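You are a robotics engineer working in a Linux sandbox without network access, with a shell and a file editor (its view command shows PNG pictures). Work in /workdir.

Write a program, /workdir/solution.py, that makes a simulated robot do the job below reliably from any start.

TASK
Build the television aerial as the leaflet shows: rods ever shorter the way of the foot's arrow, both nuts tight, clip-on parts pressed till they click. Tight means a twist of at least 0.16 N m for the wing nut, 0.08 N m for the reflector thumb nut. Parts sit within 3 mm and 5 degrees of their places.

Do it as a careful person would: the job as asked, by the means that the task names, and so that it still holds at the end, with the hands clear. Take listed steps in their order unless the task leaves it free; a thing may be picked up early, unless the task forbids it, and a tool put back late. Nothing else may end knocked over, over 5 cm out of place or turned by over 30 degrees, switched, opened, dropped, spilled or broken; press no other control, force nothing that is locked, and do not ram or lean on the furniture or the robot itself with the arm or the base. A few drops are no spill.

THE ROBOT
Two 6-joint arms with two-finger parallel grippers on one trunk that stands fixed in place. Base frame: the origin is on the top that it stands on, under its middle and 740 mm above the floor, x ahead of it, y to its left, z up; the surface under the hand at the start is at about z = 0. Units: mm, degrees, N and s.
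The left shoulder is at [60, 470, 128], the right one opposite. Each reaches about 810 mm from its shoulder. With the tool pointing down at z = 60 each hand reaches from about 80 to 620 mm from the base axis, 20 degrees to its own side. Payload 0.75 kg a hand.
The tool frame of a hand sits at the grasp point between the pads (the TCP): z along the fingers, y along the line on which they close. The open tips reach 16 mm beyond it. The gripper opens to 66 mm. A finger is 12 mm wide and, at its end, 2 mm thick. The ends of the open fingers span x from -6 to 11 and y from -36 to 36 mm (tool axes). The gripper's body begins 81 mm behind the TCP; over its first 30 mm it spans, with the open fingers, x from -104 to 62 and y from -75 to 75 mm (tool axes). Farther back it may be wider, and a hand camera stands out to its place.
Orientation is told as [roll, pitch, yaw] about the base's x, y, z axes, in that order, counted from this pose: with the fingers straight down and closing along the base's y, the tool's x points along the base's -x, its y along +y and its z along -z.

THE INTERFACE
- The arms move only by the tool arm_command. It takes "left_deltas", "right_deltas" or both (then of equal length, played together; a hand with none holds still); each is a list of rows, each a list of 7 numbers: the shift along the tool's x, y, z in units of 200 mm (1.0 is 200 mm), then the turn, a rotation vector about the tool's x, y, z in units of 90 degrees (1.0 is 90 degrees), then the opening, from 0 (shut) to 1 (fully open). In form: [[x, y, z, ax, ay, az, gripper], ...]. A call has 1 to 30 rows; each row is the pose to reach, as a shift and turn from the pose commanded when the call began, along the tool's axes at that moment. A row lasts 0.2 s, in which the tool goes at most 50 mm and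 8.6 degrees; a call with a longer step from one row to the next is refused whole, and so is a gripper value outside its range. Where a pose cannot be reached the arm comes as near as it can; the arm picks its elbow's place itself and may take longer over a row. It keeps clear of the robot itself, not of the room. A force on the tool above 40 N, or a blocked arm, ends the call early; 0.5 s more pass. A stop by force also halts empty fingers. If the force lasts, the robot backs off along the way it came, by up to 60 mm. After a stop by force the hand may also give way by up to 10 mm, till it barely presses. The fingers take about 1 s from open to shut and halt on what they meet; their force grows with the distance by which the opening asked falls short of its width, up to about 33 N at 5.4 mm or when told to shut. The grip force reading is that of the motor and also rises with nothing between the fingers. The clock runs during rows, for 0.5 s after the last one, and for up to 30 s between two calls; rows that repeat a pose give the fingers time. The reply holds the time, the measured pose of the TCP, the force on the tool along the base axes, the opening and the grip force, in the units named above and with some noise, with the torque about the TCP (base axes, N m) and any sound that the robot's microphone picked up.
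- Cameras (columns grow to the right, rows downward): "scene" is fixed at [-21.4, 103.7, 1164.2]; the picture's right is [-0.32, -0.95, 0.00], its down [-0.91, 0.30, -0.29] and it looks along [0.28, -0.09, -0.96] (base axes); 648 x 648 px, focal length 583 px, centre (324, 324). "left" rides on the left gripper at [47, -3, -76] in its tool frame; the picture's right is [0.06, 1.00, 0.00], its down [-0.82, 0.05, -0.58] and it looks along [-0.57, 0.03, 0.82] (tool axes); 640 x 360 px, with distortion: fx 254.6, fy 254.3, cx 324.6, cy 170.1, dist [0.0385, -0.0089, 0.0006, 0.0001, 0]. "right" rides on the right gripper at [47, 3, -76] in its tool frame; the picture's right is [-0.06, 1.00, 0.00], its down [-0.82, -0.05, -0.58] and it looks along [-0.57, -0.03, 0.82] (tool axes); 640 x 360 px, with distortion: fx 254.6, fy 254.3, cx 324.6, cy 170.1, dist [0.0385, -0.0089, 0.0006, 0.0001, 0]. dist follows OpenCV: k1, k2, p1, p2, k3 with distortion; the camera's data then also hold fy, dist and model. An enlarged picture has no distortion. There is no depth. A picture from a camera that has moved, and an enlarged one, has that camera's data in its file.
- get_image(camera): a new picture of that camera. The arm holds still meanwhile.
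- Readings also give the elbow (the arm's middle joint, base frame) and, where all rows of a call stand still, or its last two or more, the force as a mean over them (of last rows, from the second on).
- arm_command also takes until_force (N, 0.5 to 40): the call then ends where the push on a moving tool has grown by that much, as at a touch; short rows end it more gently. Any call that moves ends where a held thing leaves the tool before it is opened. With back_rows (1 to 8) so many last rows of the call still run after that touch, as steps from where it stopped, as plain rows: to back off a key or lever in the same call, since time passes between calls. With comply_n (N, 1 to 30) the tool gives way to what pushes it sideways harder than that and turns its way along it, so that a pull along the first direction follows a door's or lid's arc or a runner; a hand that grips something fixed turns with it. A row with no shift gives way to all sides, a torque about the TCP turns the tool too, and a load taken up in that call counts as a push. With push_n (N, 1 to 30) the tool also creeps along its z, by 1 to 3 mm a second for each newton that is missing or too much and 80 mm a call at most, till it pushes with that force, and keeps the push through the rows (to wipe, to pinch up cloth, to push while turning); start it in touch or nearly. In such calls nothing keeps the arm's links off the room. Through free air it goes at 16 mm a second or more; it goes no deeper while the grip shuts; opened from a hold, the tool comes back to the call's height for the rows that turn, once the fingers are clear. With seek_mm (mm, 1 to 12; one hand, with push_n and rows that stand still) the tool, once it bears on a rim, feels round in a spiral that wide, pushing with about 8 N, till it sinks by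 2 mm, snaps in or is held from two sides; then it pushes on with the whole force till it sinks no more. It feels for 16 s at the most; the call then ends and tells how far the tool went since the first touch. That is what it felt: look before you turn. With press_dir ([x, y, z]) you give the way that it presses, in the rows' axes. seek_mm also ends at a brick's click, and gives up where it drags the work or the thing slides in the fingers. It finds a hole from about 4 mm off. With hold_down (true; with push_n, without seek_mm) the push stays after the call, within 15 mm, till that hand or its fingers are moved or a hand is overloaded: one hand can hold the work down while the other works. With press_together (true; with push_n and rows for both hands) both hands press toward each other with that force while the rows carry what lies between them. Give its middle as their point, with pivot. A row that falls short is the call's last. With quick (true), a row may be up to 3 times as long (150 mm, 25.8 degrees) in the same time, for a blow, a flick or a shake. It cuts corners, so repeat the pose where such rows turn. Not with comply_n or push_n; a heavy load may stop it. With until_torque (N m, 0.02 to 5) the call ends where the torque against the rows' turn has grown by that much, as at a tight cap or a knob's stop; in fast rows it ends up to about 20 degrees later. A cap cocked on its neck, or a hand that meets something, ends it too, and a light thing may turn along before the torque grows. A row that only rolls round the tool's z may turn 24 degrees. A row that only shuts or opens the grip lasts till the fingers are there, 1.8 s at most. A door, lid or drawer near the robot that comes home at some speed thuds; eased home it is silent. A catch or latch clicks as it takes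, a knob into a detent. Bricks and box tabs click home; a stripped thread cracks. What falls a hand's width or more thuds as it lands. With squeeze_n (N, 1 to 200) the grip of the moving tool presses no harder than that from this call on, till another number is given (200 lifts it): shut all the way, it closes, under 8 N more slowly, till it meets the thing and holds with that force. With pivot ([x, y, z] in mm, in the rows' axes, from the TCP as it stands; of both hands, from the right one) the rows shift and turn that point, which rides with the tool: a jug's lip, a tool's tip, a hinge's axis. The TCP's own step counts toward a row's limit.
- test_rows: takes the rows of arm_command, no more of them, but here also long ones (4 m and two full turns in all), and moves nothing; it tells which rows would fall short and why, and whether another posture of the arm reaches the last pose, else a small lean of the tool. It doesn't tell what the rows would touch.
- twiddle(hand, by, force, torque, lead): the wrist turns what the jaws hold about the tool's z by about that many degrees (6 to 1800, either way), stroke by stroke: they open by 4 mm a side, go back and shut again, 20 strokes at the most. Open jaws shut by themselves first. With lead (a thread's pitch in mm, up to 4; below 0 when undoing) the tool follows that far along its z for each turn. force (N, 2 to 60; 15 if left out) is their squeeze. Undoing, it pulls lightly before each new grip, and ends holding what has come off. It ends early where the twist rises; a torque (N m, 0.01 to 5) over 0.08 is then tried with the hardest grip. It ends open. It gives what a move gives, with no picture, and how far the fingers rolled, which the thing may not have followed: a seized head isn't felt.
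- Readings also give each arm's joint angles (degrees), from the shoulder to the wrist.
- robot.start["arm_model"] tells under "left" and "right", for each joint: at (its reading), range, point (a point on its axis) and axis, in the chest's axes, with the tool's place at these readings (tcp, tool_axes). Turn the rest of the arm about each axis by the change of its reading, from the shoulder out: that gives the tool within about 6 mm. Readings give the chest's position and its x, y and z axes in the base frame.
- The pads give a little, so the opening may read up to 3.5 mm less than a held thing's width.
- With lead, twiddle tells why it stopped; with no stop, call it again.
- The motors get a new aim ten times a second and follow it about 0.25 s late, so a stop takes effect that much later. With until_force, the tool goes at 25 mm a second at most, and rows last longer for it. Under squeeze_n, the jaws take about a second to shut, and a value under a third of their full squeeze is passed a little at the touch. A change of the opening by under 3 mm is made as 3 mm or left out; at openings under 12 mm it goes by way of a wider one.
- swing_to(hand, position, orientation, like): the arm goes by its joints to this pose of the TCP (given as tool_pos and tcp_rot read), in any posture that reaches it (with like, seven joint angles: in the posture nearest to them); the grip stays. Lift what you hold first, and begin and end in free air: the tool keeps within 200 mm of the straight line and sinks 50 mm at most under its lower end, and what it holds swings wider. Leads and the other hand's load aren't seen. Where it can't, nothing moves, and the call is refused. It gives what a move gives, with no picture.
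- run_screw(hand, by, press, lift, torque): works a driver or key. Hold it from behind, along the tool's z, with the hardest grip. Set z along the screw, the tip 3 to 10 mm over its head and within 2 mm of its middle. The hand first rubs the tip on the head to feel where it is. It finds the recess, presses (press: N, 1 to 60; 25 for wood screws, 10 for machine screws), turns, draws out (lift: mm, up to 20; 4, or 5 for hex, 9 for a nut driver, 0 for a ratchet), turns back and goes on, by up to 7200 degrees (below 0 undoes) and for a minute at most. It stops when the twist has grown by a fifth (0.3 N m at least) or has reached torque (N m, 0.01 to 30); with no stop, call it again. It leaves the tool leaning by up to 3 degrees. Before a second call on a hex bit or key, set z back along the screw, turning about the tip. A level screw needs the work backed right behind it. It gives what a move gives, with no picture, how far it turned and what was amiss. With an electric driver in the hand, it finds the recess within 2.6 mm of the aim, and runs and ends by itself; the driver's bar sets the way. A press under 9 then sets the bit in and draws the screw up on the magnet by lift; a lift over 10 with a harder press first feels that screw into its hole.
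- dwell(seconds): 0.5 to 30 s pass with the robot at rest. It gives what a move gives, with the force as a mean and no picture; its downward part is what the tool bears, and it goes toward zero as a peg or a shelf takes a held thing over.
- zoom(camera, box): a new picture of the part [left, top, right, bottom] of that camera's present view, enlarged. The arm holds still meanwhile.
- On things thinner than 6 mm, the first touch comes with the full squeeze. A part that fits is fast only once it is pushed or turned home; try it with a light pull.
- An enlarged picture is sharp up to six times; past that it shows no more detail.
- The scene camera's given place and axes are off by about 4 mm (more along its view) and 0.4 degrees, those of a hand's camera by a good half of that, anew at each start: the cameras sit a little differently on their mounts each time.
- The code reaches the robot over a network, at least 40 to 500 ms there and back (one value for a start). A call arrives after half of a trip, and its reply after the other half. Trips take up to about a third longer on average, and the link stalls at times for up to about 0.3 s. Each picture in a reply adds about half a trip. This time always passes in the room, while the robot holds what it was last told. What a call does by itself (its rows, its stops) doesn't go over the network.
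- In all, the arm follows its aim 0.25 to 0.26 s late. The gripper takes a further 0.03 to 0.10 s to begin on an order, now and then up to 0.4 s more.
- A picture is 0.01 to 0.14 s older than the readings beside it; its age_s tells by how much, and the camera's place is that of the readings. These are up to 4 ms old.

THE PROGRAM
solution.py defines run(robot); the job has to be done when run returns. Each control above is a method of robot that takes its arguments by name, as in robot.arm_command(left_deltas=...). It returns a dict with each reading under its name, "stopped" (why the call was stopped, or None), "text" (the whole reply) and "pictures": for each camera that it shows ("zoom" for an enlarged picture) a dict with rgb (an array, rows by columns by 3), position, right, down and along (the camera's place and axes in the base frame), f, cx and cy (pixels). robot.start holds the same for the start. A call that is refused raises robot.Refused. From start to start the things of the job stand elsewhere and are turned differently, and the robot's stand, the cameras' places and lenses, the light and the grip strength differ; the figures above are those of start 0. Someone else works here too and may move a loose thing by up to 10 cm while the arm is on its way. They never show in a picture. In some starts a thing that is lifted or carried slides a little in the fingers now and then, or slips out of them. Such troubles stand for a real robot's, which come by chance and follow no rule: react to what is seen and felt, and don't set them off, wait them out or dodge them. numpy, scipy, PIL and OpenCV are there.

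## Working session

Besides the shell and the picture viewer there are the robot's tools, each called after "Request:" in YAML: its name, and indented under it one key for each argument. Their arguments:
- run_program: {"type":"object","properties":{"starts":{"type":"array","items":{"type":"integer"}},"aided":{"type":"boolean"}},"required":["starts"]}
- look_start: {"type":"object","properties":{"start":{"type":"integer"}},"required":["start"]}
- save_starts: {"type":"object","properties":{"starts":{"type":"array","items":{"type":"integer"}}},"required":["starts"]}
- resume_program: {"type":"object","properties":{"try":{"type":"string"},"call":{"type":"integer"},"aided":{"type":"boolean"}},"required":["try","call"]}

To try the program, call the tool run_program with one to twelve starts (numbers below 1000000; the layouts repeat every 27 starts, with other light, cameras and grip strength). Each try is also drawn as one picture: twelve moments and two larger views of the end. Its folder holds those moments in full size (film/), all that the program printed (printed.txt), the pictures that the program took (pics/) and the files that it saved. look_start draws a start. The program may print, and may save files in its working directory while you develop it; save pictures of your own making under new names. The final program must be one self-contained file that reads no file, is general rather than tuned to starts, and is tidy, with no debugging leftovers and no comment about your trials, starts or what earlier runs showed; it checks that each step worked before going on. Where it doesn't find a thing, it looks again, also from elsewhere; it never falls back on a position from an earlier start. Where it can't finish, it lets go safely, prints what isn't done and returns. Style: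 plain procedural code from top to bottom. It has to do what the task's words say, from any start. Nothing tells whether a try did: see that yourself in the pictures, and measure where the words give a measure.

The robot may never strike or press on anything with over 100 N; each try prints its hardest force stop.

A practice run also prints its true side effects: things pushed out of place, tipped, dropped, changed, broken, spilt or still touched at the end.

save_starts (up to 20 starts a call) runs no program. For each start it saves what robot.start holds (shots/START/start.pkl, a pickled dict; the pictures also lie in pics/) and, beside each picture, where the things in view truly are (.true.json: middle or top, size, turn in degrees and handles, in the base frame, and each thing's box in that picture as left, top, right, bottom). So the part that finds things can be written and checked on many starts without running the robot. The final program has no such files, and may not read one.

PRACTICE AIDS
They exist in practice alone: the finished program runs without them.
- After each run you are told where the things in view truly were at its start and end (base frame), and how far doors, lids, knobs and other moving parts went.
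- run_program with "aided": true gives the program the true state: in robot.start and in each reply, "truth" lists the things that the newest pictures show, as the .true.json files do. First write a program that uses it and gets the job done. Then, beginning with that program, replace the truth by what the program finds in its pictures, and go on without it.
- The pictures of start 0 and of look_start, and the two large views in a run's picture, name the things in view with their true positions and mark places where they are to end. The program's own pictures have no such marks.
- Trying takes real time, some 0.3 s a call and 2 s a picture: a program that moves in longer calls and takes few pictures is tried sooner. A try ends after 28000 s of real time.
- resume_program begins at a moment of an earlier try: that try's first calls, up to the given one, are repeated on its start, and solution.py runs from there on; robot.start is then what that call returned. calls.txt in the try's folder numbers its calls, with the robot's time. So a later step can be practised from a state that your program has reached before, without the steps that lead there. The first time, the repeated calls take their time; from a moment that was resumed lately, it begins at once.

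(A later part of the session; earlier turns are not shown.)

Request:
run_program:
  starts: [60,58,71,54,43,30,32,36,37,38,67,42]

```text
start 60: the program ran to its end; ended at 2583 s after 1430 calls; force stops 0; side effects: none; picture: runs/044_start60/film.png
truly, at the start (base frame, mm): aerial boom middle [205.0, -80.0, 20.0], turned -90.0 degrees; boom clamp middle [260.0, -323.0, 14.0], turned 77.0 degrees; reflector grid middle [360.0, 325.0, 58.0], turned -90.0 degrees; balun board middle [405.0, 168.0, 24.0], turned -127.0 degrees; aerial mast middle [132.0, 197.0, 16.0], turned 74.0 degrees; wing nut middle [175.0, -373.0, 15.0], turned -128.0 degrees; red aerial rod middle [255.0, -463.0, 15.0], turned 172.0 degrees; orange aerial rod middle [385.0, -325.0, 21.0], turned -90.0 degrees; yellow aerial rod middle [385.0, -500.0, 21.0], turned -90.0 degrees; green aerial rod middle [385.0, -395.0, 21.0], turned -90.0 degrees; blue aerial rod middle [385.0, -465.0, 21.0], turned -90.0 degrees; white aerial rod middle [385.0, -360.0, 21.0], turned -90.0 degrees; reflector thumb nut middle [217.0, -384.0, 15.0], turned -148.0 degrees; dipole loop middle [360.0, 250.0, 26.0], turned -90.0 degrees; grey dipole lid middle [281.0, 144.0, 13.0], turned 77.0 degrees; red dust cap middle [519.0, 270.0, 9.0], turned -18.0 degrees
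truly, at the end (base frame, mm): aerial boom middle [365.0, -71.0, 130.0], turned -90.0 degrees; boom clamp middle [364.0, -71.0, 131.0], turned -91.0 degrees; reflector grid middle [365.0, 114.0, 171.0], turned -90.0 degrees; balun board middle [365.0, 49.0, 156.0], turned -90.0 degrees; aerial mast middle [365.0, -70.0, 83.0], turned 90.0 degrees; wing nut middle [365.0, -70.0, 145.0], turned -174.0 degrees; red aerial rod middle [365.0, -16.0, 134.0], turned -90.0 degrees; orange aerial rod middle [364.0, -115.0, 134.0], turned -90.0 degrees; yellow aerial rod middle [364.0, -155.0, 134.0], turned 90.0 degrees; green aerial rod middle [364.0, -195.0, 134.0], turned 90.0 degrees; blue aerial rod middle [364.0, -234.0, 134.0], turned 90.0 degrees; white aerial rod middle [364.0, -272.0, 134.0], turned 89.0 degrees; reflector thumb nut middle [365.0, 99.0, 143.0], turned -171.0 degrees; dipole loop middle [365.0, 49.0, 139.0], turned -90.0 degrees; grey dipole lid middle [365.0, 49.0, 155.0], turned -91.0 degrees; red dust cap middle [365.0, 49.0, 169.0], turned -172.0 degrees
The aerial is built.
calls 1430 cpu 243

start 58: the program ran to its end; ended at 2341 s after 1361 calls; force stops 0; side effects: none; picture: runs/044_start58/film.png
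truly, at the start (base frame, mm): aerial boom middle [180.0, -2.0, 20.0], turned 119.0 degrees; boom clamp middle [123.0, -227.0, 6.0], turned -91.0 degrees; reflector grid middle [473.0, 415.0, 58.0], turned 90.0 degrees; balun board middle [520.0, 350.0, 21.0], turned -138.0 degrees; aerial mast middle [143.0, 318.0, 15.0], turned -62.0 degrees; wing nut middle [183.0, -364.0, 15.0], turned -170.0 degrees; red aerial rod middle [385.0, -330.0, 21.0], turned -90.0 degrees; orange aerial rod middle [385.0, -225.0, 21.0], turned -90.0 degrees; yellow aerial rod middle [385.0, -400.0, 21.0], turned -90.0 degrees; green aerial rod middle [385.0, -295.0, 21.0], turned -90.0 degrees; blue aerial rod middle [385.0, -365.0, 21.0], turned -90.0 degrees; white aerial rod middle [252.0, -334.0, 15.0], turned 177.0 degrees; reflector thumb nut middle [174.0, -299.0, 15.0], turned 167.0 degrees; dipole loop middle [360.0, 350.0, 26.0], turned -90.0 degrees; grey dipole lid middle [391.0, 285.0, 13.0], turned 3.0 degrees; aerial foot middle [365.0, 30.0, 28.0], turned -90.0 degrees
truly, at the end (base frame, mm): aerial boom middle [365.0, 30.0, 130.0], turned -91.0 degrees; boom clamp middle [365.0, 31.0, 131.0], turned 89.0 degrees; reflector grid middle [368.0, 215.0, 171.0], turned -91.0 degrees; aerial mast middle [365.0, 30.0, 83.0], turned 90.0 degrees; wing nut middle [365.0, 30.0, 144.0], turned -94.0 degrees; red aerial rod middle [366.0, 85.0, 134.0], turned 89.0 degrees; orange aerial rod middle [364.0, -14.0, 134.0], turned 89.0 degrees; yellow aerial rod middle [364.0, -54.0, 134.0], turned 89.0 degrees; green aerial rod middle [363.0, -94.0, 134.0], turned 89.0 degrees; blue aerial rod middle [363.0, -133.0, 134.0], turned 89.0 degrees; white aerial rod middle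 [362.0, -171.0, 134.0], turned 88.0 degrees; reflector thumb nut middle [367.0, 200.0, 143.0], turned -117.0 degrees; dipole loop middle [366.0, 150.0, 139.0], turned 89.0 degrees; grey dipole lid middle [366.0, 150.0, 155.0], turned 89.0 degrees; red dust cap middle [366.0, 150.0, 169.0], turned -52.0 degrees; white lead plug middle [246.0, -493.0, 13.0], turned 0.0 degrees
The aerial is built.
calls 1361 cpu 238

start 71: the program ran to its end; ended at 2944 s after 2012 calls; force stops 0; side effects: none; picture: runs/044_start71/film.png
truly, at the start (base frame, mm): aerial boom middle [205.0, 20.0, 20.0], turned -90.0 degrees; boom clamp middle [91.0, -182.0, 6.0], turned -123.0 degrees; reflector grid middle [405.0, 448.0, 58.0], turned 100.0 degrees; balun board middle [428.0, 291.0, 24.0], turned -37.0 degrees; aerial mast middle [177.0, 280.0, 18.0], turned -134.0 degrees; wing nut middle [180.0, -365.0, 15.0], turned -53.0 degrees; red aerial rod middle [385.0, -330.0, 21.0], turned -90.0 degrees; orange aerial rod middle [385.0, -225.0, 21.0], turned -90.0 degrees; yellow aerial rod middle [385.0, -400.0, 21.0], turned -90.0 degrees; green aerial rod middle [385.0, -295.0, 21.0], turned -90.0 degrees; blue aerial rod middle [385.0, -365.0, 21.0], turned -90.0 degrees; white aerial rod middle [385.0, -260.0, 21.0], turned -90.0 degrees; reflector thumb nut middle [217.0, -246.0, 15.0], turned 59.0 degrees; dipole loop middle [360.0, 350.0, 26.0], turned -90.0 degrees; grey dipole lid middle [315.0, 285.0, 13.0], turned -90.0 degrees; red dust cap middle [478.0, 274.0, 17.0], turned -76.0 degrees
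truly, at the end (base frame, mm): aerial boom middle [365.0, 30.0, 130.0], turned -90.0 degrees; boom clamp middle [365.0, 30.0, 131.0], turned 90.0 degrees; reflector grid middle [365.0, 214.0, 171.0], turned -90.0 degrees; balun board middle [365.0, 149.0, 156.0], turned 90.0 degrees; aerial mast middle [365.0, 30.0, 83.0], turned 90.0 degrees; wing nut middle [365.0, 30.0, 145.0], turned -62.0 degrees; red aerial rod middle [365.0, 85.0, 134.0], turned 90.0 degrees; orange aerial rod middle [365.0, -14.0, 134.0], turned 90.0 degrees; yellow aerial rod middle [365.0, -54.0, 134.0], turned 90.0 degrees; green aerial rod middle [366.0, -94.0, 134.0], turned 90.0 degrees; blue aerial rod middle [366.0, -133.0, 134.0], turned 90.0 degrees; white aerial rod middle [366.0, -171.0, 134.0], turned 89.0 degrees; reflector thumb nut middle [364.0, 200.0, 143.0], turned 75.0 degrees; dipole loop middle [365.0, 150.0, 139.0], turned 90.0 degrees; grey dipole lid middle [365.0, 150.0, 155.0], turned 90.0 degrees; red dust cap middle [365.0, 150.0, 169.0], turned 157.0 degrees
[602] wing nut: the wing nut is not in the fingers
[636] wing nut: the wing nut is not in the fingers
[676] wing nut: the wing nut is not in the fingers
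[713] wing nut: the wing nut is not in the fingers
[784] wing nut: the wing nut is not in the fingers
[816] wing nut: the wing nut is not in the fingers
[853] wing nut: the wing nut is not in the fingers
The aerial is built.
calls 2012 cpu 399

start 54: the program ran to its end; ended at 2845 s after 1455 calls; force stops 0; side effects: none; picture: runs/044_start54/film.png
truly, at the start (base frame, mm): aerial boom middle [103.0, -77.0, 12.0], turned -95.0 degrees; boom clamp middle [158.0, -344.0, 10.0], turned 174.0 degrees; reflector grid middle [411.0, 456.0, 58.0], turned 97.0 degrees; balun board middle [400.0, 285.0, 24.0], turned -90.0 degrees; aerial mast middle [151.0, 312.0, 15.0], turned 7.0 degrees; wing nut middle [229.0, -373.0, 15.0], turned 19.0 degrees; red aerial rod middle [385.0, -330.0, 21.0], turned -90.0 degrees; orange aerial rod middle [385.0, -225.0, 21.0], turned -90.0 degrees; yellow aerial rod middle [385.0, -400.0, 21.0], turned -90.0 degrees; green aerial rod middle [385.0, -295.0, 21.0], turned -90.0 degrees; blue aerial rod middle [385.0, -365.0, 21.0], turned -90.0 degrees; white aerial rod middle [385.0, -260.0, 21.0], turned -90.0 degrees; reflector thumb nut middle [177.0, -306.0, 15.0], turned -132.0 degrees; dipole loop middle [360.0, 350.0, 26.0], turned -90.0 degrees; grey dipole lid middle [298.0, 257.0, 13.0], turned -127.0 degrees; red dust cap middle [469.0, 307.0, 17.0], turned 77.0 degrees
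truly, at the end (base frame, mm): aerial boom middle [364.0, 30.0, 130.0], turned -90.0 degrees; boom clamp middle [365.0, 30.0, 131.0], turned -90.0 degrees; reflector grid middle [365.0, 215.0, 171.0], turned -90.0 degrees; balun board middle [364.0, 151.0, 156.0], turned 90.0 degrees; aerial mast middle [365.0, 30.0, 83.0], turned 90.0 degrees; wing nut middle [365.0, 30.0, 145.0], turned 95.0 degrees; red aerial rod middle [364.0, 85.0, 134.0], turned 90.0 degrees; orange aerial rod middle [364.0, -14.0, 134.0], turned 89.0 degrees; yellow aerial rod middle [364.0, -54.0, 134.0], turned 90.0 degrees; green aerial rod middle [364.0, -94.0, 134.0], turned 90.0 degrees; blue aerial rod middle [364.0, -133.0, 134.0], turned 90.0 degrees; white aerial rod middle [364.0, -171.0, 134.0], turned 90.0 degrees; reflector thumb nut middle [364.0, 200.0, 143.0], turned -83.0 degrees; dipole loop middle [364.0, 150.0, 139.0], turned 90.0 degrees; grey dipole lid middle [364.0, 150.0, 155.0], turned 90.0 degrees; red dust cap middle [364.0, 150.0, 169.0], turned 11.0 degrees
[218] clamp: the clamp does not lie as it did
[852] dipole: the left arm was stopped: stopped in row 9 (left hand): the held thing left the tool; the commanded pose is now the measured one
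The aerial is built.
calls 1455 cpu 239

start 43: the program ran to its end; ended at 2816 s after 1595 calls; force stops 0; side effects: none; picture: runs/044_start43/film.png
truly, at the start (base frame, mm): aerial boom middle [172.0, -34.0, 20.0], turned -83.0 degrees; boom clamp middle [141.0, -318.0, 6.0], turned -117.0 degrees; reflector grid middle [360.0, 425.0, 58.0], turned -90.0 degrees; balun board middle [523.0, 374.0, 21.0], turned 75.0 degrees; aerial mast middle [127.0, 295.0, 14.0], turned 146.0 degrees; wing nut middle [238.0, -410.0, 15.0], turned 42.0 degrees; red aerial rod middle [385.0, -330.0, 21.0], turned -90.0 degrees; orange aerial rod middle [385.0, -225.0, 21.0], turned -90.0 degrees; yellow aerial rod middle [385.0, -400.0, 21.0], turned -90.0 degrees; green aerial rod middle [385.0, -295.0, 21.0], turned -90.0 degrees; blue aerial rod middle [385.0, -365.0, 21.0], turned -90.0 degrees; white aerial rod middle [357.0, -255.0, 15.0], turned 177.0 degrees; reflector thumb nut middle [186.0, -401.0, 15.0], turned 177.0 degrees; dipole loop middle [360.0, 350.0, 26.0], turned -90.0 degrees; grey dipole lid middle [338.0, 258.0, 13.0], turned -66.0 degrees; red dust cap middle [498.0, 320.0, 17.0], turned 11.0 degrees
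truly, at the end (base frame, mm): aerial boom middle [365.0, 31.0, 130.0], turned -91.0 degrees; boom clamp middle [365.0, 30.0, 131.0], turned 87.0 degrees; reflector grid middle [369.0, 215.0, 171.0], turned -91.0 degrees; aerial mast middle [365.0, 30.0, 83.0], turned 89.0 degrees; wing nut middle [365.0, 30.0, 145.0], turned 47.0 degrees; red aerial rod middle [366.0, 85.0, 134.0], turned 89.0 degrees; orange aerial rod middle [364.0, -13.0, 134.0], turned 88.0 degrees; yellow aerial rod middle [363.0, -53.0, 134.0], turned 89.0 degrees; green aerial rod middle [362.0, -93.0, 134.0], turned 89.0 degrees; blue aerial rod middle [361.0, -132.0, 134.0], turned 89.0 degrees; white aerial rod middle [360.0, -170.0, 134.0], turned -91.0 degrees; reflector thumb nut middle [369.0, 200.0, 143.0], turned 96.0 degrees; dipole loop middle [368.0, 150.0, 139.0], turned -91.0 degrees; grey dipole lid middle [368.0, 150.0, 155.0], turned 89.0 degrees; red dust cap middle [368.0, 151.0, 169.0], turned -174.0 degrees; white lead plug middle [246.0, -493.0, 13.0], turned 0.0 degrees
[650] wing nut: the wing nut is not tight
The aerial is built.
calls 1595 cpu 271

start 30: the program ran to its end; ended at 3104 s after 1720 calls; force stops 0; side effects: none; picture: runs/044_start30/film.png
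truly, at the start (base frame, mm): aerial boom middle [205.0, 20.0, 20.0], turned -90.0 degrees; boom clamp middle [266.0, -428.0, 9.0], turned 156.0 degrees; reflector grid middle [432.0, 458.0, 58.0], turned 72.0 degrees; balun board middle [380.0, 265.0, 24.0], turned -14.0 degrees; aerial mast middle [180.0, 304.0, 19.0], turned 167.0 degrees; wing nut middle [503.0, -283.0, 15.0], turned 176.0 degrees; red aerial rod middle [407.0, -335.0, 15.0], turned -3.0 degrees; orange aerial rod middle [385.0, -225.0, 21.0], turned -90.0 degrees; yellow aerial rod middle [385.0, -400.0, 21.0], turned -90.0 degrees; green aerial rod middle [385.0, -295.0, 21.0], turned -90.0 degrees; blue aerial rod middle [385.0, -365.0, 21.0], turned -90.0 degrees; white aerial rod middle [385.0, -260.0, 21.0], turned -90.0 degrees; reflector thumb nut middle [219.0, -351.0, 15.0], turned -18.0 degrees; dipole loop middle [360.0, 350.0, 26.0], turned -90.0 degrees; grey dipole lid middle [271.0, 258.0, 13.0], turned -124.0 degrees; red dust cap middle [498.0, 354.0, 17.0], turned -1.0 degrees
truly, at the end (base frame, mm): aerial boom middle [365.0, 30.0, 130.0], turned -90.0 degrees; boom clamp middle [365.0, 29.0, 131.0], turned 89.0 degrees; reflector grid middle [365.0, 214.0, 171.0], turned -90.0 degrees; balun board middle [366.0, 150.0, 156.0], turned 90.0 degrees; aerial mast middle [365.0, 30.0, 83.0], turned 90.0 degrees; wing nut middle [365.0, 30.0, 145.0], turned -67.0 degrees; red aerial rod middle [365.0, 85.0, 134.0], turned -89.0 degrees; orange aerial rod middle [365.0, -14.0, 134.0], turned 90.0 degrees; yellow aerial rod middle [365.0, -54.0, 134.0], turned 90.0 degrees; green aerial rod middle [365.0, -94.0, 134.0], turned 90.0 degrees; blue aerial rod middle [365.0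, -133.0, 134.0], turned 90.0 degrees; white aerial rod middle [365.0, -171.0, 134.0], turned 90.0 degrees; reflector thumb nut middle [366.0, 200.0, 143.0], turned 54.0 degrees; dipole loop middle [365.0, 150.0, 139.0], turned 90.0 degrees; grey dipole lid middle [365.0, 150.0, 155.0], turned -90.0 degrees; red dust cap middle [365.0, 150.0, 169.0], turned -7.0 degrees
[364] wing nut: the right arm has not arrived
The aerial is built.
calls 1720 cpu 315

start 32: the program ran to its end; ended at 2710 s after 1577 calls; force stops 0; side effects: none; picture: runs/044_start32/film.png
truly, at the start (base frame, mm): aerial boom middle [205.0, -80.0, 20.0], turned -90.0 degrees; boom clamp middle [80.0, -340.0, 6.0], turned 118.0 degrees; reflector grid middle [360.0, 325.0, 58.0], turned -90.0 degrees; balun board middle [408.0, 170.0, 24.0], turned -133.0 degrees; aerial mast middle [194.0, 261.0, 19.0], turned -31.0 degrees; wing nut middle [237.0, -383.0, 15.0], turned -171.0 degrees; red aerial rod middle [385.0, -430.0, 21.0], turned -90.0 degrees; orange aerial rod middle [424.0, -325.0, 15.0], turned -6.0 degrees; yellow aerial rod middle [491.0, -528.0, 12.0], turned -87.0 degrees; green aerial rod middle [385.0, -395.0, 21.0], turned -90.0 degrees; blue aerial rod middle [385.0, -465.0, 21.0], turned -90.0 degrees; white aerial rod middle [385.0, -360.0, 21.0], turned -90.0 degrees; reflector thumb nut middle [177.0, -370.0, 15.0], turned -180.0 degrees; dipole loop middle [360.0, 250.0, 26.0], turned -90.0 degrees; grey dipole lid middle [315.0, 185.0, 13.0], turned -90.0 degrees; red dust cap middle [486.0, 181.0, 17.0], turned -77.0 degrees
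truly, at the end (base frame, mm): aerial boom middle [365.0, -69.0, 130.0], turned -91.0 degrees; boom clamp middle [365.0, -69.0, 131.0], turned -91.0 degrees; reflector grid middle [367.0, 115.0, 171.0], turned -91.0 degrees; balun board middle [366.0, 50.0, 156.0], turned -91.0 degrees; aerial mast middle [365.0, -70.0, 83.0], turned 90.0 degrees; wing nut middle [365.0, -70.0, 145.0], turned 101.0 degrees; red aerial rod middle [366.0, -14.0, 134.0], turned 89.0 degrees; orange aerial rod middle [364.0, -113.0, 134.0], turned 89.0 degrees; yellow aerial rod middle [364.0, -153.0, 134.0], turned 89.0 degrees; green aerial rod middle [364.0, -193.0, 134.0], turned 89.0 degrees; blue aerial rod middle [363.0, -232.0, 134.0], turned 89.0 degrees; white aerial rod middle [363.0, -270.0, 134.0], turned 90.0 degrees; reflector thumb nut middle [367.0, 101.0, 143.0], turned -60.0 degrees; dipole loop middle [366.0, 51.0, 139.0], turned 89.0 degrees; grey dipole lid middle [366.0, 51.0, 155.0], turned -91.0 degrees; red dust cap middle [366.0, 51.0, 169.0], turned 98.0 degrees
The aerial is built.
calls 1577 cpu 284

start 36: the program ran to its end; ended at 2335 s after 1385 calls; force stops 0; side effects: none; picture: runs/044_start36/film.png
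truly, at the start (base frame, mm): aerial boom middle [205.0, -80.0, 20.0], turned -90.0 degrees; boom clamp middle [193.0, -529.0, 9.0], turned -35.0 degrees; reflector grid middle [360.0, 325.0, 58.0], turned -90.0 degrees; balun board middle [523.0, 182.0, 21.0], turned -139.0 degrees; aerial mast middle [206.0, 271.0, 19.0], turned -65.0 degrees; wing nut middle [256.0, -374.0, 15.0], turned 146.0 degrees; red aerial rod middle [385.0, -430.0, 21.0], turned -90.0 degrees; orange aerial rod middle [385.0, -325.0, 21.0], turned -90.0 degrees; yellow aerial rod middle [429.0, -536.0, 13.0], turned -97.0 degrees; green aerial rod middle [385.0, -395.0, 21.0], turned -90.0 degrees; blue aerial rod middle [385.0, -465.0, 21.0], turned -90.0 degrees; white aerial rod middle [385.0, -360.0, 21.0], turned -90.0 degrees; reflector thumb nut middle [508.0, -378.0, 15.0], turned -70.0 degrees; dipole loop middle [360.0, 250.0, 26.0], turned -90.0 degrees; grey dipole lid middle [315.0, 185.0, 13.0], turned -90.0 degrees; red dust cap middle [319.0, 396.0, 7.0], turned -180.0 degrees
truly, at the end (base frame, mm): aerial boom middle [365.0, -70.0, 130.0], turned -89.0 degrees; boom clamp middle [365.0, -70.0, 131.0], turned -89.0 degrees; reflector grid middle [363.0, 114.0, 171.0], turned -90.0 degrees; balun board middle [364.0, 50.0, 156.0], turned -90.0 degrees; aerial mast middle [365.0, -70.0, 83.0], turned 90.0 degrees; wing nut middle [365.0, -70.0, 145.0], turned 108.0 degrees; red aerial rod middle [364.0, -15.0, 134.0], turned -90.0 degrees; orange aerial rod middle [366.0, -114.0, 134.0], turned 90.0 degrees; yellow aerial rod middle [366.0, -154.0, 134.0], turned 91.0 degrees; green aerial rod middle [366.0, -194.0, 134.0], turned 90.0 degrees; blue aerial rod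 middle [367.0, -233.0, 134.0], turned 91.0 degrees; white aerial rod middle [367.0, -271.0, 134.0], turned -89.0 degrees; reflector thumb nut middle [363.0, 100.0, 143.0], turned -161.0 degrees; dipole loop middle [364.0, 50.0, 139.0], turned 91.0 degrees; grey dipole lid middle [364.0, 50.0, 155.0], turned -90.0 degrees; red dust cap middle [364.0, 50.0, 169.0], turned 128.0 degrees
The aerial is built.
calls 1385 cpu 325

start 37: the program ran to its end; ended at 6 s after 2 calls; force stops 0; side effects: none; picture: runs/044_start37/film.png
truly, at the start (base frame, mm): aerial boom middle [137.0, -128.0, 17.0], turned -77.0 degrees; boom clamp middle [231.0, -434.0, 6.0], turned -174.0 degrees; reflector grid middle [315.0, 464.0, 58.0], turned -78.0 degrees; balun board middle [271.0, 244.0, 24.0], turned -167.0 degrees; aerial mast middle [174.0, 341.0, 18.0], turned -33.0 degrees; wing nut middle [251.0, -342.0, 15.0], turned -180.0 degrees; red aerial rod middle [385.0, -330.0, 21.0], turned -90.0 degrees; orange aerial rod middle [385.0, -225.0, 21.0], turned -90.0 degrees; yellow aerial rod middle [385.0, -400.0, 21.0], turned -90.0 degrees; green aerial rod middle [385.0, -295.0, 21.0], turned -90.0 degrees; blue aerial rod middle [385.0, -365.0, 21.0], turned -90.0 degrees; white aerial rod middle [385.0, -260.0, 21.0], turned -90.0 degrees; reflector thumb nut middle [232.0, -376.0, 15.0], turned -155.0 degrees; dipole loop middle [360.0, 350.0, 26.0], turned -90.0 degrees; grey dipole lid middle [335.0, 272.0, 13.0], turned -75.0 degrees; red dust cap middle [456.0, 256.0, 17.0], turned -143.0 degrees
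truly, at the end (base frame, mm): aerial boom middle [137.0, -128.0, 17.0], turned -77.0 degrees; boom clamp middle [231.0, -434.0, 6.0], turned -174.0 degrees; reflector grid middle [315.0, 464.0, 58.0], turned -78.0 degrees; balun board middle [271.0, 244.0, 24.0], turned -167.0 degrees; aerial mast middle [174.0, 341.0, 18.0], turned -33.0 degrees; wing nut middle [251.0, -342.0, 15.0], turned -180.0 degrees; red aerial rod middle [385.0, -330.0, 21.0], turned -90.0 degrees; orange aerial rod middle [385.0, -225.0, 21.0], turned -90.0 degrees; yellow aerial rod middle [385.0, -400.0, 21.0], turned -90.0 degrees; green aerial rod middle [385.0, -295.0, 21.0], turned -90.0 degrees; blue aerial rod middle [385.0, -365.0, 21.0], turned -90.0 degrees; white aerial rod middle [385.0, -260.0, 21.0], turned -90.0 degrees; reflector thumb nut middle [232.0, -376.0, 15.0], turned -155.0 degrees; dipole loop middle [360.0, 350.0, 26.0], turned -90.0 degrees; grey dipole lid middle [335.0, 272.0, 13.0], turned -75.0 degrees; red dust cap middle [456.0, 256.0, 17.0], turned -143.0 degrees
[2] survey: the left arm has no free way
[2] survey: the left arm has no free way
[2] survey: the left arm has no free way
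[2] going to rest: the left arm has no free way
Not done: mast, boom, clamp, wing nut, reflector, thumb nut, dipole, balun, lid, cap, red, orange, yellow, green, blue, white
calls 2 cpu 37

start 38: the program ran to its end; ended at 2666 s after 1508 calls; force stops 0; side effects: none; picture: runs/044_start38/film.png
truly, at the start (base frame, mm): aerial boom middle [132.0, -210.0, 17.0], turned -80.0 degrees; boom clamp middle [123.0, -644.0, 6.0], turned -22.0 degrees; reflector grid middle [360.0, 225.0, 58.0], turned -90.0 degrees; balun board middle [474.0, 65.0, 24.0], turned 38.0 degrees; aerial mast middle [182.0, 143.0, 19.0], turned 141.0 degrees; wing nut middle [214.0, -593.0, 15.0], turned 101.0 degrees; red aerial rod middle [385.0, -530.0, 21.0], turned -90.0 degrees; orange aerial rod middle [385.0, -425.0, 21.0], turned -90.0 degrees; yellow aerial rod middle [385.0, -600.0, 21.0], turned -90.0 degrees; green aerial rod middle [385.0, -495.0, 21.0], turned -90.0 degrees; blue aerial rod middle [385.0, -565.0, 21.0], turned -90.0 degrees; white aerial rod middle [249.0, -459.0, 15.0], turned 81.0 degrees; reflector thumb nut middle [285.0, -561.0, 15.0], turned 141.0 degrees; dipole loop middle [360.0, 150.0, 26.0], turned -90.0 degrees; grey dipole lid middle [274.0, 59.0, 13.0], turned -50.0 degrees; red dust cap middle [452.0, 296.0, 7.0], turned 179.0 degrees
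truly, at the end (base frame, mm): aerial boom middle [364.0, -170.0, 130.0], turned -90.0 degrees; boom clamp middle [364.0, -170.0, 131.0], turned 89.0 degrees; reflector grid middle [365.0, 15.0, 171.0], turned -91.0 degrees; balun board middle [365.0, -50.0, 156.0], turned 90.0 degrees; aerial mast middle [364.0, -170.0, 83.0], turned 90.0 degrees; wing nut middle [364.0, -170.0, 145.0], turned 140.0 degrees; red aerial rod middle [364.0, -115.0, 134.0], turned -90.0 degrees; orange aerial rod middle [364.0, -214.0, 134.0], turned -90.0 degrees; yellow aerial rod middle [364.0, -254.0, 134.0], turned -90.0 degrees; green aerial rod middle [363.0, -294.0, 134.0], turned 89.0 degrees; blue aerial rod middle [363.0, -333.0, 134.0], turned 90.0 degrees; white aerial rod middle [363.0, -371.0, 134.0], turned 90.0 degrees; reflector thumb nut middle [365.0, 0.0, 143.0], turned 19.0 degrees; dipole loop middle [365.0, -50.0, 139.0], turned 90.0 degrees; grey dipole lid middle [365.0, -50.0, 155.0], turned -90.0 degrees; red dust cap middle [365.0, -50.0, 169.0], turned -21.0 degrees
[977] lid: the lid does not lie as it did
The aerial is built.
calls 1508 cpu 301

start 67: the program ran to its end; ended at 2620 s after 1459 calls; force stops 0; side effects: none; picture: runs/044_start67/film.png
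truly, at the start (base frame, mm): aerial boom middle [218.0, 17.0, 20.0], turned -96.0 degrees; boom clamp middle [163.0, -235.0, 9.0], turned 81.0 degrees; reflector grid middle [360.0, 425.0, 58.0], turned -90.0 degrees; balun board middle [445.0, 491.0, 21.0], turned 178.0 degrees; aerial mast middle [139.0, 282.0, 15.0], turned 27.0 degrees; wing nut middle [193.0, -387.0, 15.0], turned 25.0 degrees; red aerial rod middle [191.0, -283.0, 15.0], turned 83.0 degrees; orange aerial rod middle [385.0, -225.0, 21.0], turned -90.0 degrees; yellow aerial rod middle [385.0, -400.0, 21.0], turned -90.0 degrees; green aerial rod middle [385.0, -295.0, 21.0], turned -90.0 degrees; blue aerial rod middle [472.0, -340.0, 15.0], turned -96.0 degrees; white aerial rod middle [385.0, -260.0, 21.0], turned -90.0 degrees; reflector thumb nut middle [264.0, -337.0, 15.0], turned -90.0 degrees; dipole loop middle [360.0, 350.0, 26.0], turned -90.0 degrees; grey dipole lid middle [380.0, 267.0, 13.0], turned 160.0 degrees; red dust cap middle [491.0, 270.0, 17.0], turned 70.0 degrees
truly, at the end (base frame, mm): aerial boom middle [365.0, 29.0, 130.0], turned -90.0 degrees; boom clamp middle [365.0, 29.0, 131.0], turned -91.0 degrees; reflector grid middle [366.0, 214.0, 171.0], turned -90.0 degrees; balun board middle [366.0, 149.0, 156.0], turned 89.0 degrees; aerial mast middle [365.0, 30.0, 83.0], turned 90.0 degrees; wing nut middle [365.0, 30.0, 145.0], turned -86.0 degrees; red aerial rod middle [365.0, 84.0, 134.0], turned 90.0 degrees; orange aerial rod middle [365.0, -15.0, 134.0], turned 90.0 degrees; yellow aerial rod middle [365.0, -55.0, 134.0], turned 89.0 degrees; green aerial rod middle [364.0, -95.0, 134.0], turned 90.0 degrees; blue aerial rod middle [364.0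, -134.0, 134.0], turned 90.0 degrees; white aerial rod middle [364.0, -172.0, 134.0], turned -90.0 degrees; reflector thumb nut middle [366.0, 199.0, 143.0], turned -171.0 degrees; dipole loop middle [366.0, 149.0, 139.0], turned 90.0 degrees; grey dipole lid middle [366.0, 149.0, 155.0], turned -90.0 degrees; red dust cap middle [366.0, 149.0, 169.0], turned -156.0 degrees
The aerial is built.
calls 1459 cpu 256

start 42: the program ran to its end; ended at 2649 s after 1432 calls; force stops 0; side effects: none; picture: runs/044_start42/film.png
truly, at the start (base frame, mm): aerial boom middle [197.0, 209.0, 20.0], turned -176.0 degrees; boom clamp middle [60.0, -183.0, 6.0], turned -47.0 degrees; reflector grid middle [360.0, 425.0, 58.0], turned -90.0 degrees; balun board middle [400.0, 285.0, 24.0], turned -90.0 degrees; aerial mast middle [206.0, 335.0, 19.0], turned 113.0 degrees; wing nut middle [199.0, -252.0, 15.0], turned -34.0 degrees; red aerial rod middle [385.0, -330.0, 21.0], turned -90.0 degrees; orange aerial rod middle [385.0, -225.0, 21.0], turned -90.0 degrees; yellow aerial rod middle [385.0, -400.0, 21.0], turned -90.0 degrees; green aerial rod middle [385.0, -295.0, 21.0], turned -90.0 degrees; blue aerial rod middle [385.0, -365.0, 21.0], turned -90.0 degrees; white aerial rod middle [385.0, -260.0, 21.0], turned -90.0 degrees; reflector thumb nut middle [173.0, -388.0, 15.0], turned -164.0 degrees; dipole loop middle [360.0, 350.0, 26.0], turned -90.0 degrees; grey dipole lid middle [315.0, 285.0, 13.0], turned -90.0 degrees; red dust cap middle [521.0, 393.0, 7.0], turned -90.0 degrees
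truly, at the end (base frame, mm): aerial boom middle [365.0, 30.0, 130.0], turned -91.0 degrees; boom clamp middle [365.0, 29.0, 131.0], turned -93.0 degrees; reflector grid middle [370.0, 215.0, 171.0], turned -92.0 degrees; balun board middle [368.0, 150.0, 156.0], turned 88.0 degrees; aerial mast middle [365.0, 30.0, 83.0], turned 89.0 degrees; wing nut middle [365.0, 30.0, 145.0], turned 115.0 degrees; red aerial rod middle [366.0, 85.0, 134.0], turned 89.0 degrees; orange aerial rod middle [364.0, -14.0, 134.0], turned 88.0 degrees; yellow aerial rod middle [363.0, -54.0, 134.0], turned 88.0 degrees; green aerial rod middle [362.0, -94.0, 134.0], turned -91.0 degrees; blue aerial rod middle [361.0, -133.0, 134.0], turned -91.0 degrees; white aerial rod middle [360.0, -171.0, 134.0], turned 89.0 degrees; reflector thumb nut middle [369.0, 200.0, 143.0], turned 122.0 degrees; dipole loop middle [368.0, 150.0, 139.0], turned 88.0 degrees; grey dipole lid middle [368.0, 150.0, 155.0], turned 89.0 degrees; red dust cap middle [368.0, 150.0, 169.0], turned 130.0 degrees
[1333] blue: the blue does not sit in its place
The aerial is built.
calls 1432 cpu 253
```

```bash
cd /workdir; ls; cat runs/044_start37/log.txt | head -30; ls runs/044_start37; wc -l src/*
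```

```text
cal005.pkl
dims.json
exp
pics
runs
shots
solution.py
src
start0
tools
worlds
[0] > explored_route left [ 56.42  48.41  13.93  -0.03 118.59  56.2 ] [ -8. -42. 122.  -0.  95.   0.] 0
[2] > explored_route left [ 56.42  48.41  13.93  -0.03 118.59  56.2 ] [ -8. -42. 122.  -0.  95.   0.] 400
[2] FAILED survey the left arm has no free way
[2] checkpoint fail1
[2] > explored_route left [ 56.42  48.41  13.93  -0.03 118.59  56.2 ] [ -8. -42. 122.  -0.  95.   0.] 400
[2] FAILED survey the left arm has no free way
[2] checkpoint fail2
[2] > explored_route left [ 56.42  48.41  13.93  -0.03 118.59  56.2 ] [ -8. -42. 122.  -0.  95.   0.] 400
[2] FAILED survey the left arm has no free way
[2] checkpoint fail3
[2] > explored_route left [ 56.42  48.41  13.93  -0.03 118.59  56.2 ] [ -8. -42. 122.  -0.  95.   0.] 400
[2] FAILED going to rest the left arm has no free way
[2] checkpoint fail4
[2] checkpoint end
[2] cpu 37
calls.txt
ck_end.pkl
ck_fail1.pkl
ck_fail2.pkl
ck_fail3.pkl
ck_fail4.pkl
film
film.png
log.txt
pics
printed.txt
solution.py
tape.pkl
   125 src/00_kin.py
    99 src/10_solids.py
   159 src/20_parts.py
   233 src/30_vision.py
    93 src/40_space.py
   336 src/50_arm.py
   109 src/60_look.py
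   331 src/70_find.py
   149 src/75_survey.py
   272 src/80_plan.py
   239 src/85_measure.py
   199 src/88_handle.py
   246 src/89_fasten.py
    78 src/90_job.py
  2668 total
```

```bash
cd /workdir; cat src/00_kin.py src/10_solids.py
```

```text
import itertools
import cv2
import numpy as np
from scipy.optimize import least_squares
from scipy.spatial import cKDTree
from scipy.spatial.transform import Rotation

# ---------------------------------------------------------------- poses (4 x 4, mm)

EX, EY, EZ = np.eye(3)


def unit(v):
    v = np.asarray(v, float)
    return v / max(np.linalg.norm(v), 1e-12)


def rot(axis, degrees):
    return cv2.Rodrigues(unit(axis) * np.radians(degrees))[0]


def rotvec(R):
    return Rotation.from_matrix(R[:3, :3]).as_rotvec()


def pose(p=(0, 0, 0), R=None):
    T = np.eye(4)
    T[:3, 3] = p
    if R is not None:
        T[:3, :3] = R
    return T


def inv(T):
    return pose(-T[:3, :3].T @ T[:3, 3], T[:3, :3].T)


def apply(T, points):
    return np.asarray(points, float) @ T[:3, :3].T + T[:3, 3]


def shifted(T, v):
    return pose(v) @ T


def frame(p, y, z):
    """The pose at p with this z axis and a y axis as near to y as can be."""
    z = unit(z)
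    x = unit(np.cross(y, z))
    return pose(p, np.column_stack([x, np.cross(z, x), z]))


def gap(A, B):
    """Distance (mm) and angle (degrees) between two poses."""
    cosine = (np.trace(A[:3, :3].T @ B[:3, :3]) - 1) / 2
    return np.linalg.norm(A[:3, 3] - B[:3, 3]), np.degrees(np.arccos(np.clip(cosine, -1, 1)))


def between(A, B, t):
    turn = cv2.Rodrigues(t * rotvec(A[:3, :3].T @ B[:3, :3]))[0]
    return pose(A[:3, 3] + t * (B[:3, 3] - A[:3, 3]), A[:3, :3] @ turn)


# ---------------------------------------------------------------- arm kinematics

HANDS = ("left", "right")
OTHER = {"left": "right", "right": "left"}
SIDE = {"left": -1, "right": 1}
SHOULDER = {"left": np.array([60.0, 470.0, 127.8]), "right": np.array([60.0, -470.0, 127.8])}
UPPER_ARM, FOREARM, WRIST_TO_TCP = np.array([60.0, 0.0, 300.0]), 300.0, 199.8
JOINT_RANGE = np.array([[-120, 130], [-70, 68], [22, 165], [-110, 110], [8, 123], [-171, 171]], float)
FINGERS_DOWN = np.diag([-1.0, 1.0, -1.0])


def joint_turn(axis, degrees):
    """Turns about the y (1) or z (2) axis, for any array of angles."""
    i, j = (axis + 1) % 3, (axis + 2) % 3
    T = np.zeros(np.shape(degrees) + (4, 4))
    T[..., 3, 3] = T[..., axis, axis] = 1
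    T[..., i, i] = T[..., j, j] = np.cos(np.radians(degrees))
    T[..., j, i] = np.sin(np.radians(degrees))
    T[..., i, j] = -T[..., j, i]
    return T


def links(hand, q):
    """The frames after each of the six joints, and last the tool's (q may hold many postures)."""
    s, q = SIDE[hand], np.asarray(q, float)
    steps = ((SHOULDER[hand], 2, s), (0, 1, 1), (UPPER_ARM, 1, 1), (EZ * FOREARM, 2, s), (0, 1, 1), (0, 2, s))
    T, out = np.eye(4), []
    for joint, (offset, axis, sign) in enumerate(steps):
        T = T @ pose(offset) @ joint_turn(axis, sign * q[..., joint])
        out.append(T)
    return out + [T @ pose(EZ * WRIST_TO_TCP)]


def posture(hand, T):
    """The elbow-up joint angles that put the tool at T (one pose or many)."""
    w = T[..., :3, 3] - WRIST_TO_TCP * T[..., :3, 2] - SHOULDER[hand]
    upper, reach = np.linalg.norm(UPPER_ARM), np.linalg.norm(w, axis=-1)
    crank = np.degrees(np.arctan2(UPPER_ARM[0], UPPER_ARM[2]))
    bend = np.degrees(np.arccos(np.clip((reach ** 2 - upper ** 2 - FOREARM ** 2) / (2 * upper * FOREARM), -1, 1)))
    rise = np.degrees(np.arccos(np.clip((reach ** 2 + upper ** 2 - FOREARM ** 2) / (2 * upper * reach), -1, 1)))
    q1 = np.degrees(np.arctan2(w[..., 1], w[..., 0]))
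    q2 = np.degrees(np.arctan2(np.hypot(w[..., 0], w[..., 1]), w[..., 2])) - rise - crank
    q3 = bend + crank
    W = joint_turn(1, -q2 - q3) @ joint_turn(2, -q1) @ T
    q4 = np.degrees(np.arctan2(W[..., 1, 2], W[..., 0, 2]))
    q5 = np.degrees(np.arccos(np.clip(W[..., 2, 2], -1, 1)))
    q6 = np.degrees(np.arctan2(W[..., 2, 1], -W[..., 2, 0]))
    return np.stack([SIDE[hand] * q1, q2, q3, SIDE[hand] * q4, q5, SIDE[hand] * q6], -1)


def joint_room(q):
    """How many degrees the posture keeps from the ends of the working range."""
    return np.minimum(q - JOINT_RANGE[:, 0], JOINT_RANGE[:, 1] - q).min(-1)


def tool_pose(position, angles):
    return pose(position, Rotation.from_euler("xyz", angles, degrees=True).as_matrix() @ FINGERS_DOWN)


def tool_angles(T):
    return Rotation.from_matrix(T[:3, :3] @ FINGERS_DOWN).as_euler("xyz", degrees=True)


# ---------------------------------------------------------------- shapes: unions of convex solids

def loft(a, b, colour, smooth=False, caps=True):
    """The convex solid between two polygons with matching corners."""
    a, b = np.array(a, float), np.array(b, float)
    centre, n = np.vstack([a, b]).mean(0), len(a)
    a2, b2 = np.roll(a, -1, 0), np.roll(b, -1, 0)
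    normals = np.vstack([np.cross(b2 - a, b - a2), np.cross(a, a2).sum(0), np.cross(b, b2).sum(0)])
    on = np.vstack([(a + b + a2 + b2) / 4, a.mean(0), b.mean(0)])
    normals *= np.sign(np.sum(normals * (on - centre), 1))[:, None] / np.linalg.norm(normals, axis=1)[:, None]
    edges = [(a[i], b[i], normals[i], normals[(i - 1) % n], smooth) for i in range(n)]
    if caps:
        edges += [(a[i], a2[i], normals[i], normals[n], False) for i in range(n)]
        edges += [(b[i], b2[i], normals[i], normals[n + 1], False) for i in range(n)]
    return {"planes": np.column_stack([normals, np.sum(normals * on, 1)]), "edges": edges,
            "corners": np.vstack([a, b]), "colour": colour, "size": np.linalg.norm(np.vstack([a, b]) - centre, axis=1).max()}


def prism(outline, axis, low, high, colour):
    """An outline in the other two axes, drawn out along axis 0, 1 or 2."""
    return loft(np.insert(np.array(outline, float), axis, low, 1),
                np.insert(np.array(outline, float), axis, high, 1), colour)


def span(size):
    return (-size / 2, size / 2) if np.isscalar(size) else size


def block(x, y, z, colour):
    """A box; each extent is a centred size or a (low, high) pair."""
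    (x0, x1), (y0, y1) = span(x), span(y)
    return prism([(x0, y0), (x1, y0), (x1, y1), (x0, y1)], 2, *span(z), colour)


def circle(centre, axis, diameter, sides):
    u = unit(np.cross(axis, EY if abs(unit(axis)[1]) < 0.9 else EX))
    angles = np.arange(sides)[:, None] * 2 * np.pi / sides
    return np.array(centre) + diameter / 2 * (np.cos(angles) * u + np.sin(angles) * np.cross(unit(axis), u))


def tube(p, q, diameter, colour, end=None, sides=16, caps=True):
    axis = np.subtract(q, p)
    return loft(circle(p, axis, diameter, sides), circle(q, axis, end or diameter, sides), colour, sides > 6, caps)


def post(x, z0, z1, diameter, colour, end=None, sides=20):
    return tube((x, 0, z0), (x, 0, z1), diameter, colour, end, sides)


def mark(outline, normal):
    """A closed line drawn on a face."""
    outline, normal = np.array(outline, float), np.array(normal, float)
    return {"edges": [(p, q, normal, normal, False) for p, q in zip(outline, np.roll(outline, -1, 0))]}


def hole(x, z, diameter, facing=1):
    return mark(circle((x, 0, z), EZ, diameter, 16), EZ * facing)


def mirrored(make):
    return [piece for s in (1, -1) for piece in make(s)]


def depth_outside(shape, points):
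    """For each point, about how far it lies outside each solid (below zero: inside)."""
    planes = shape["planes"]
    return np.maximum.reduceat(points @ planes[:, :3].T - planes[:, 3], shape["first"], axis=1)


def make_shape(pieces, step=0.7):
    """Joins solids and marks and samples their edges; seams in a flush face are no edges."""
    solids = [s for s in pieces if "planes" in s]
    edges = [(*e, s.get("colour")) for s in pieces for e in s["edges"]]
    shape = {"solids": solids, "planes": np.vstack([s["planes"] for s in solids]),
             "first": np.cumsum([0] + [len(s["planes"]) for s in solids[:-1]]),
             "corners": np.vstack([s["corners"] for s in solids])}
    p, q, na, nb, smooth, colour = (np.array(column) for column in zip(*edges))
    counts = np.maximum(1, np.round(np.linalg.norm(q - p, axis=1) / step).astype(int))
    index = np.repeat(np.arange(len(edges)), counts)
    share = np.concatenate([(np.arange(n) + 0.5) / n for n in counts])
    points = p[index] + share[:, None] * (q - p)[index]

    def covered(offsets):
        chunks = np.array_split(points + offsets[index], 1 + len(points) // 2000)
        return np.concatenate([depth_outside(shape, c).min(1) < 0 for c in chunks])

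    past_a, past_b = covered(0.1 * na - 0.05 * nb), covered(0.1 * nb - 0.05 * na)
    real = np.where(covered(0.1 * (na + nb)), past_a != past_b, ~past_a & ~past_b)
    index, share, points = index[real], share[real], points[real]
    along = (q - p) / np.linalg.norm(q - p, axis=1)[:, None]
    shape.update(points=points, along=along[index], na=na[index], nb=nb[index], smooth=smooth[index],
                 colour=colour[index], edge=index, share=share, ends=(p, q),
                 haze=np.where(smooth & (counts * step > 20), 0.3, 0.08)[index])
    shape["probes"] = points[np.unique(np.round(points / 3.0), axis=0, return_index=True)[1]]
    shape["low"], shape["high"] = shape["corners"].min(0), shape["corners"].max(0)
    shape["centre"] = (shape["low"] + shape["high"]) / 2
    shape["radius"] = np.linalg.norm(shape["corners"] - shape["centre"], axis=1).max()
    return shape
```

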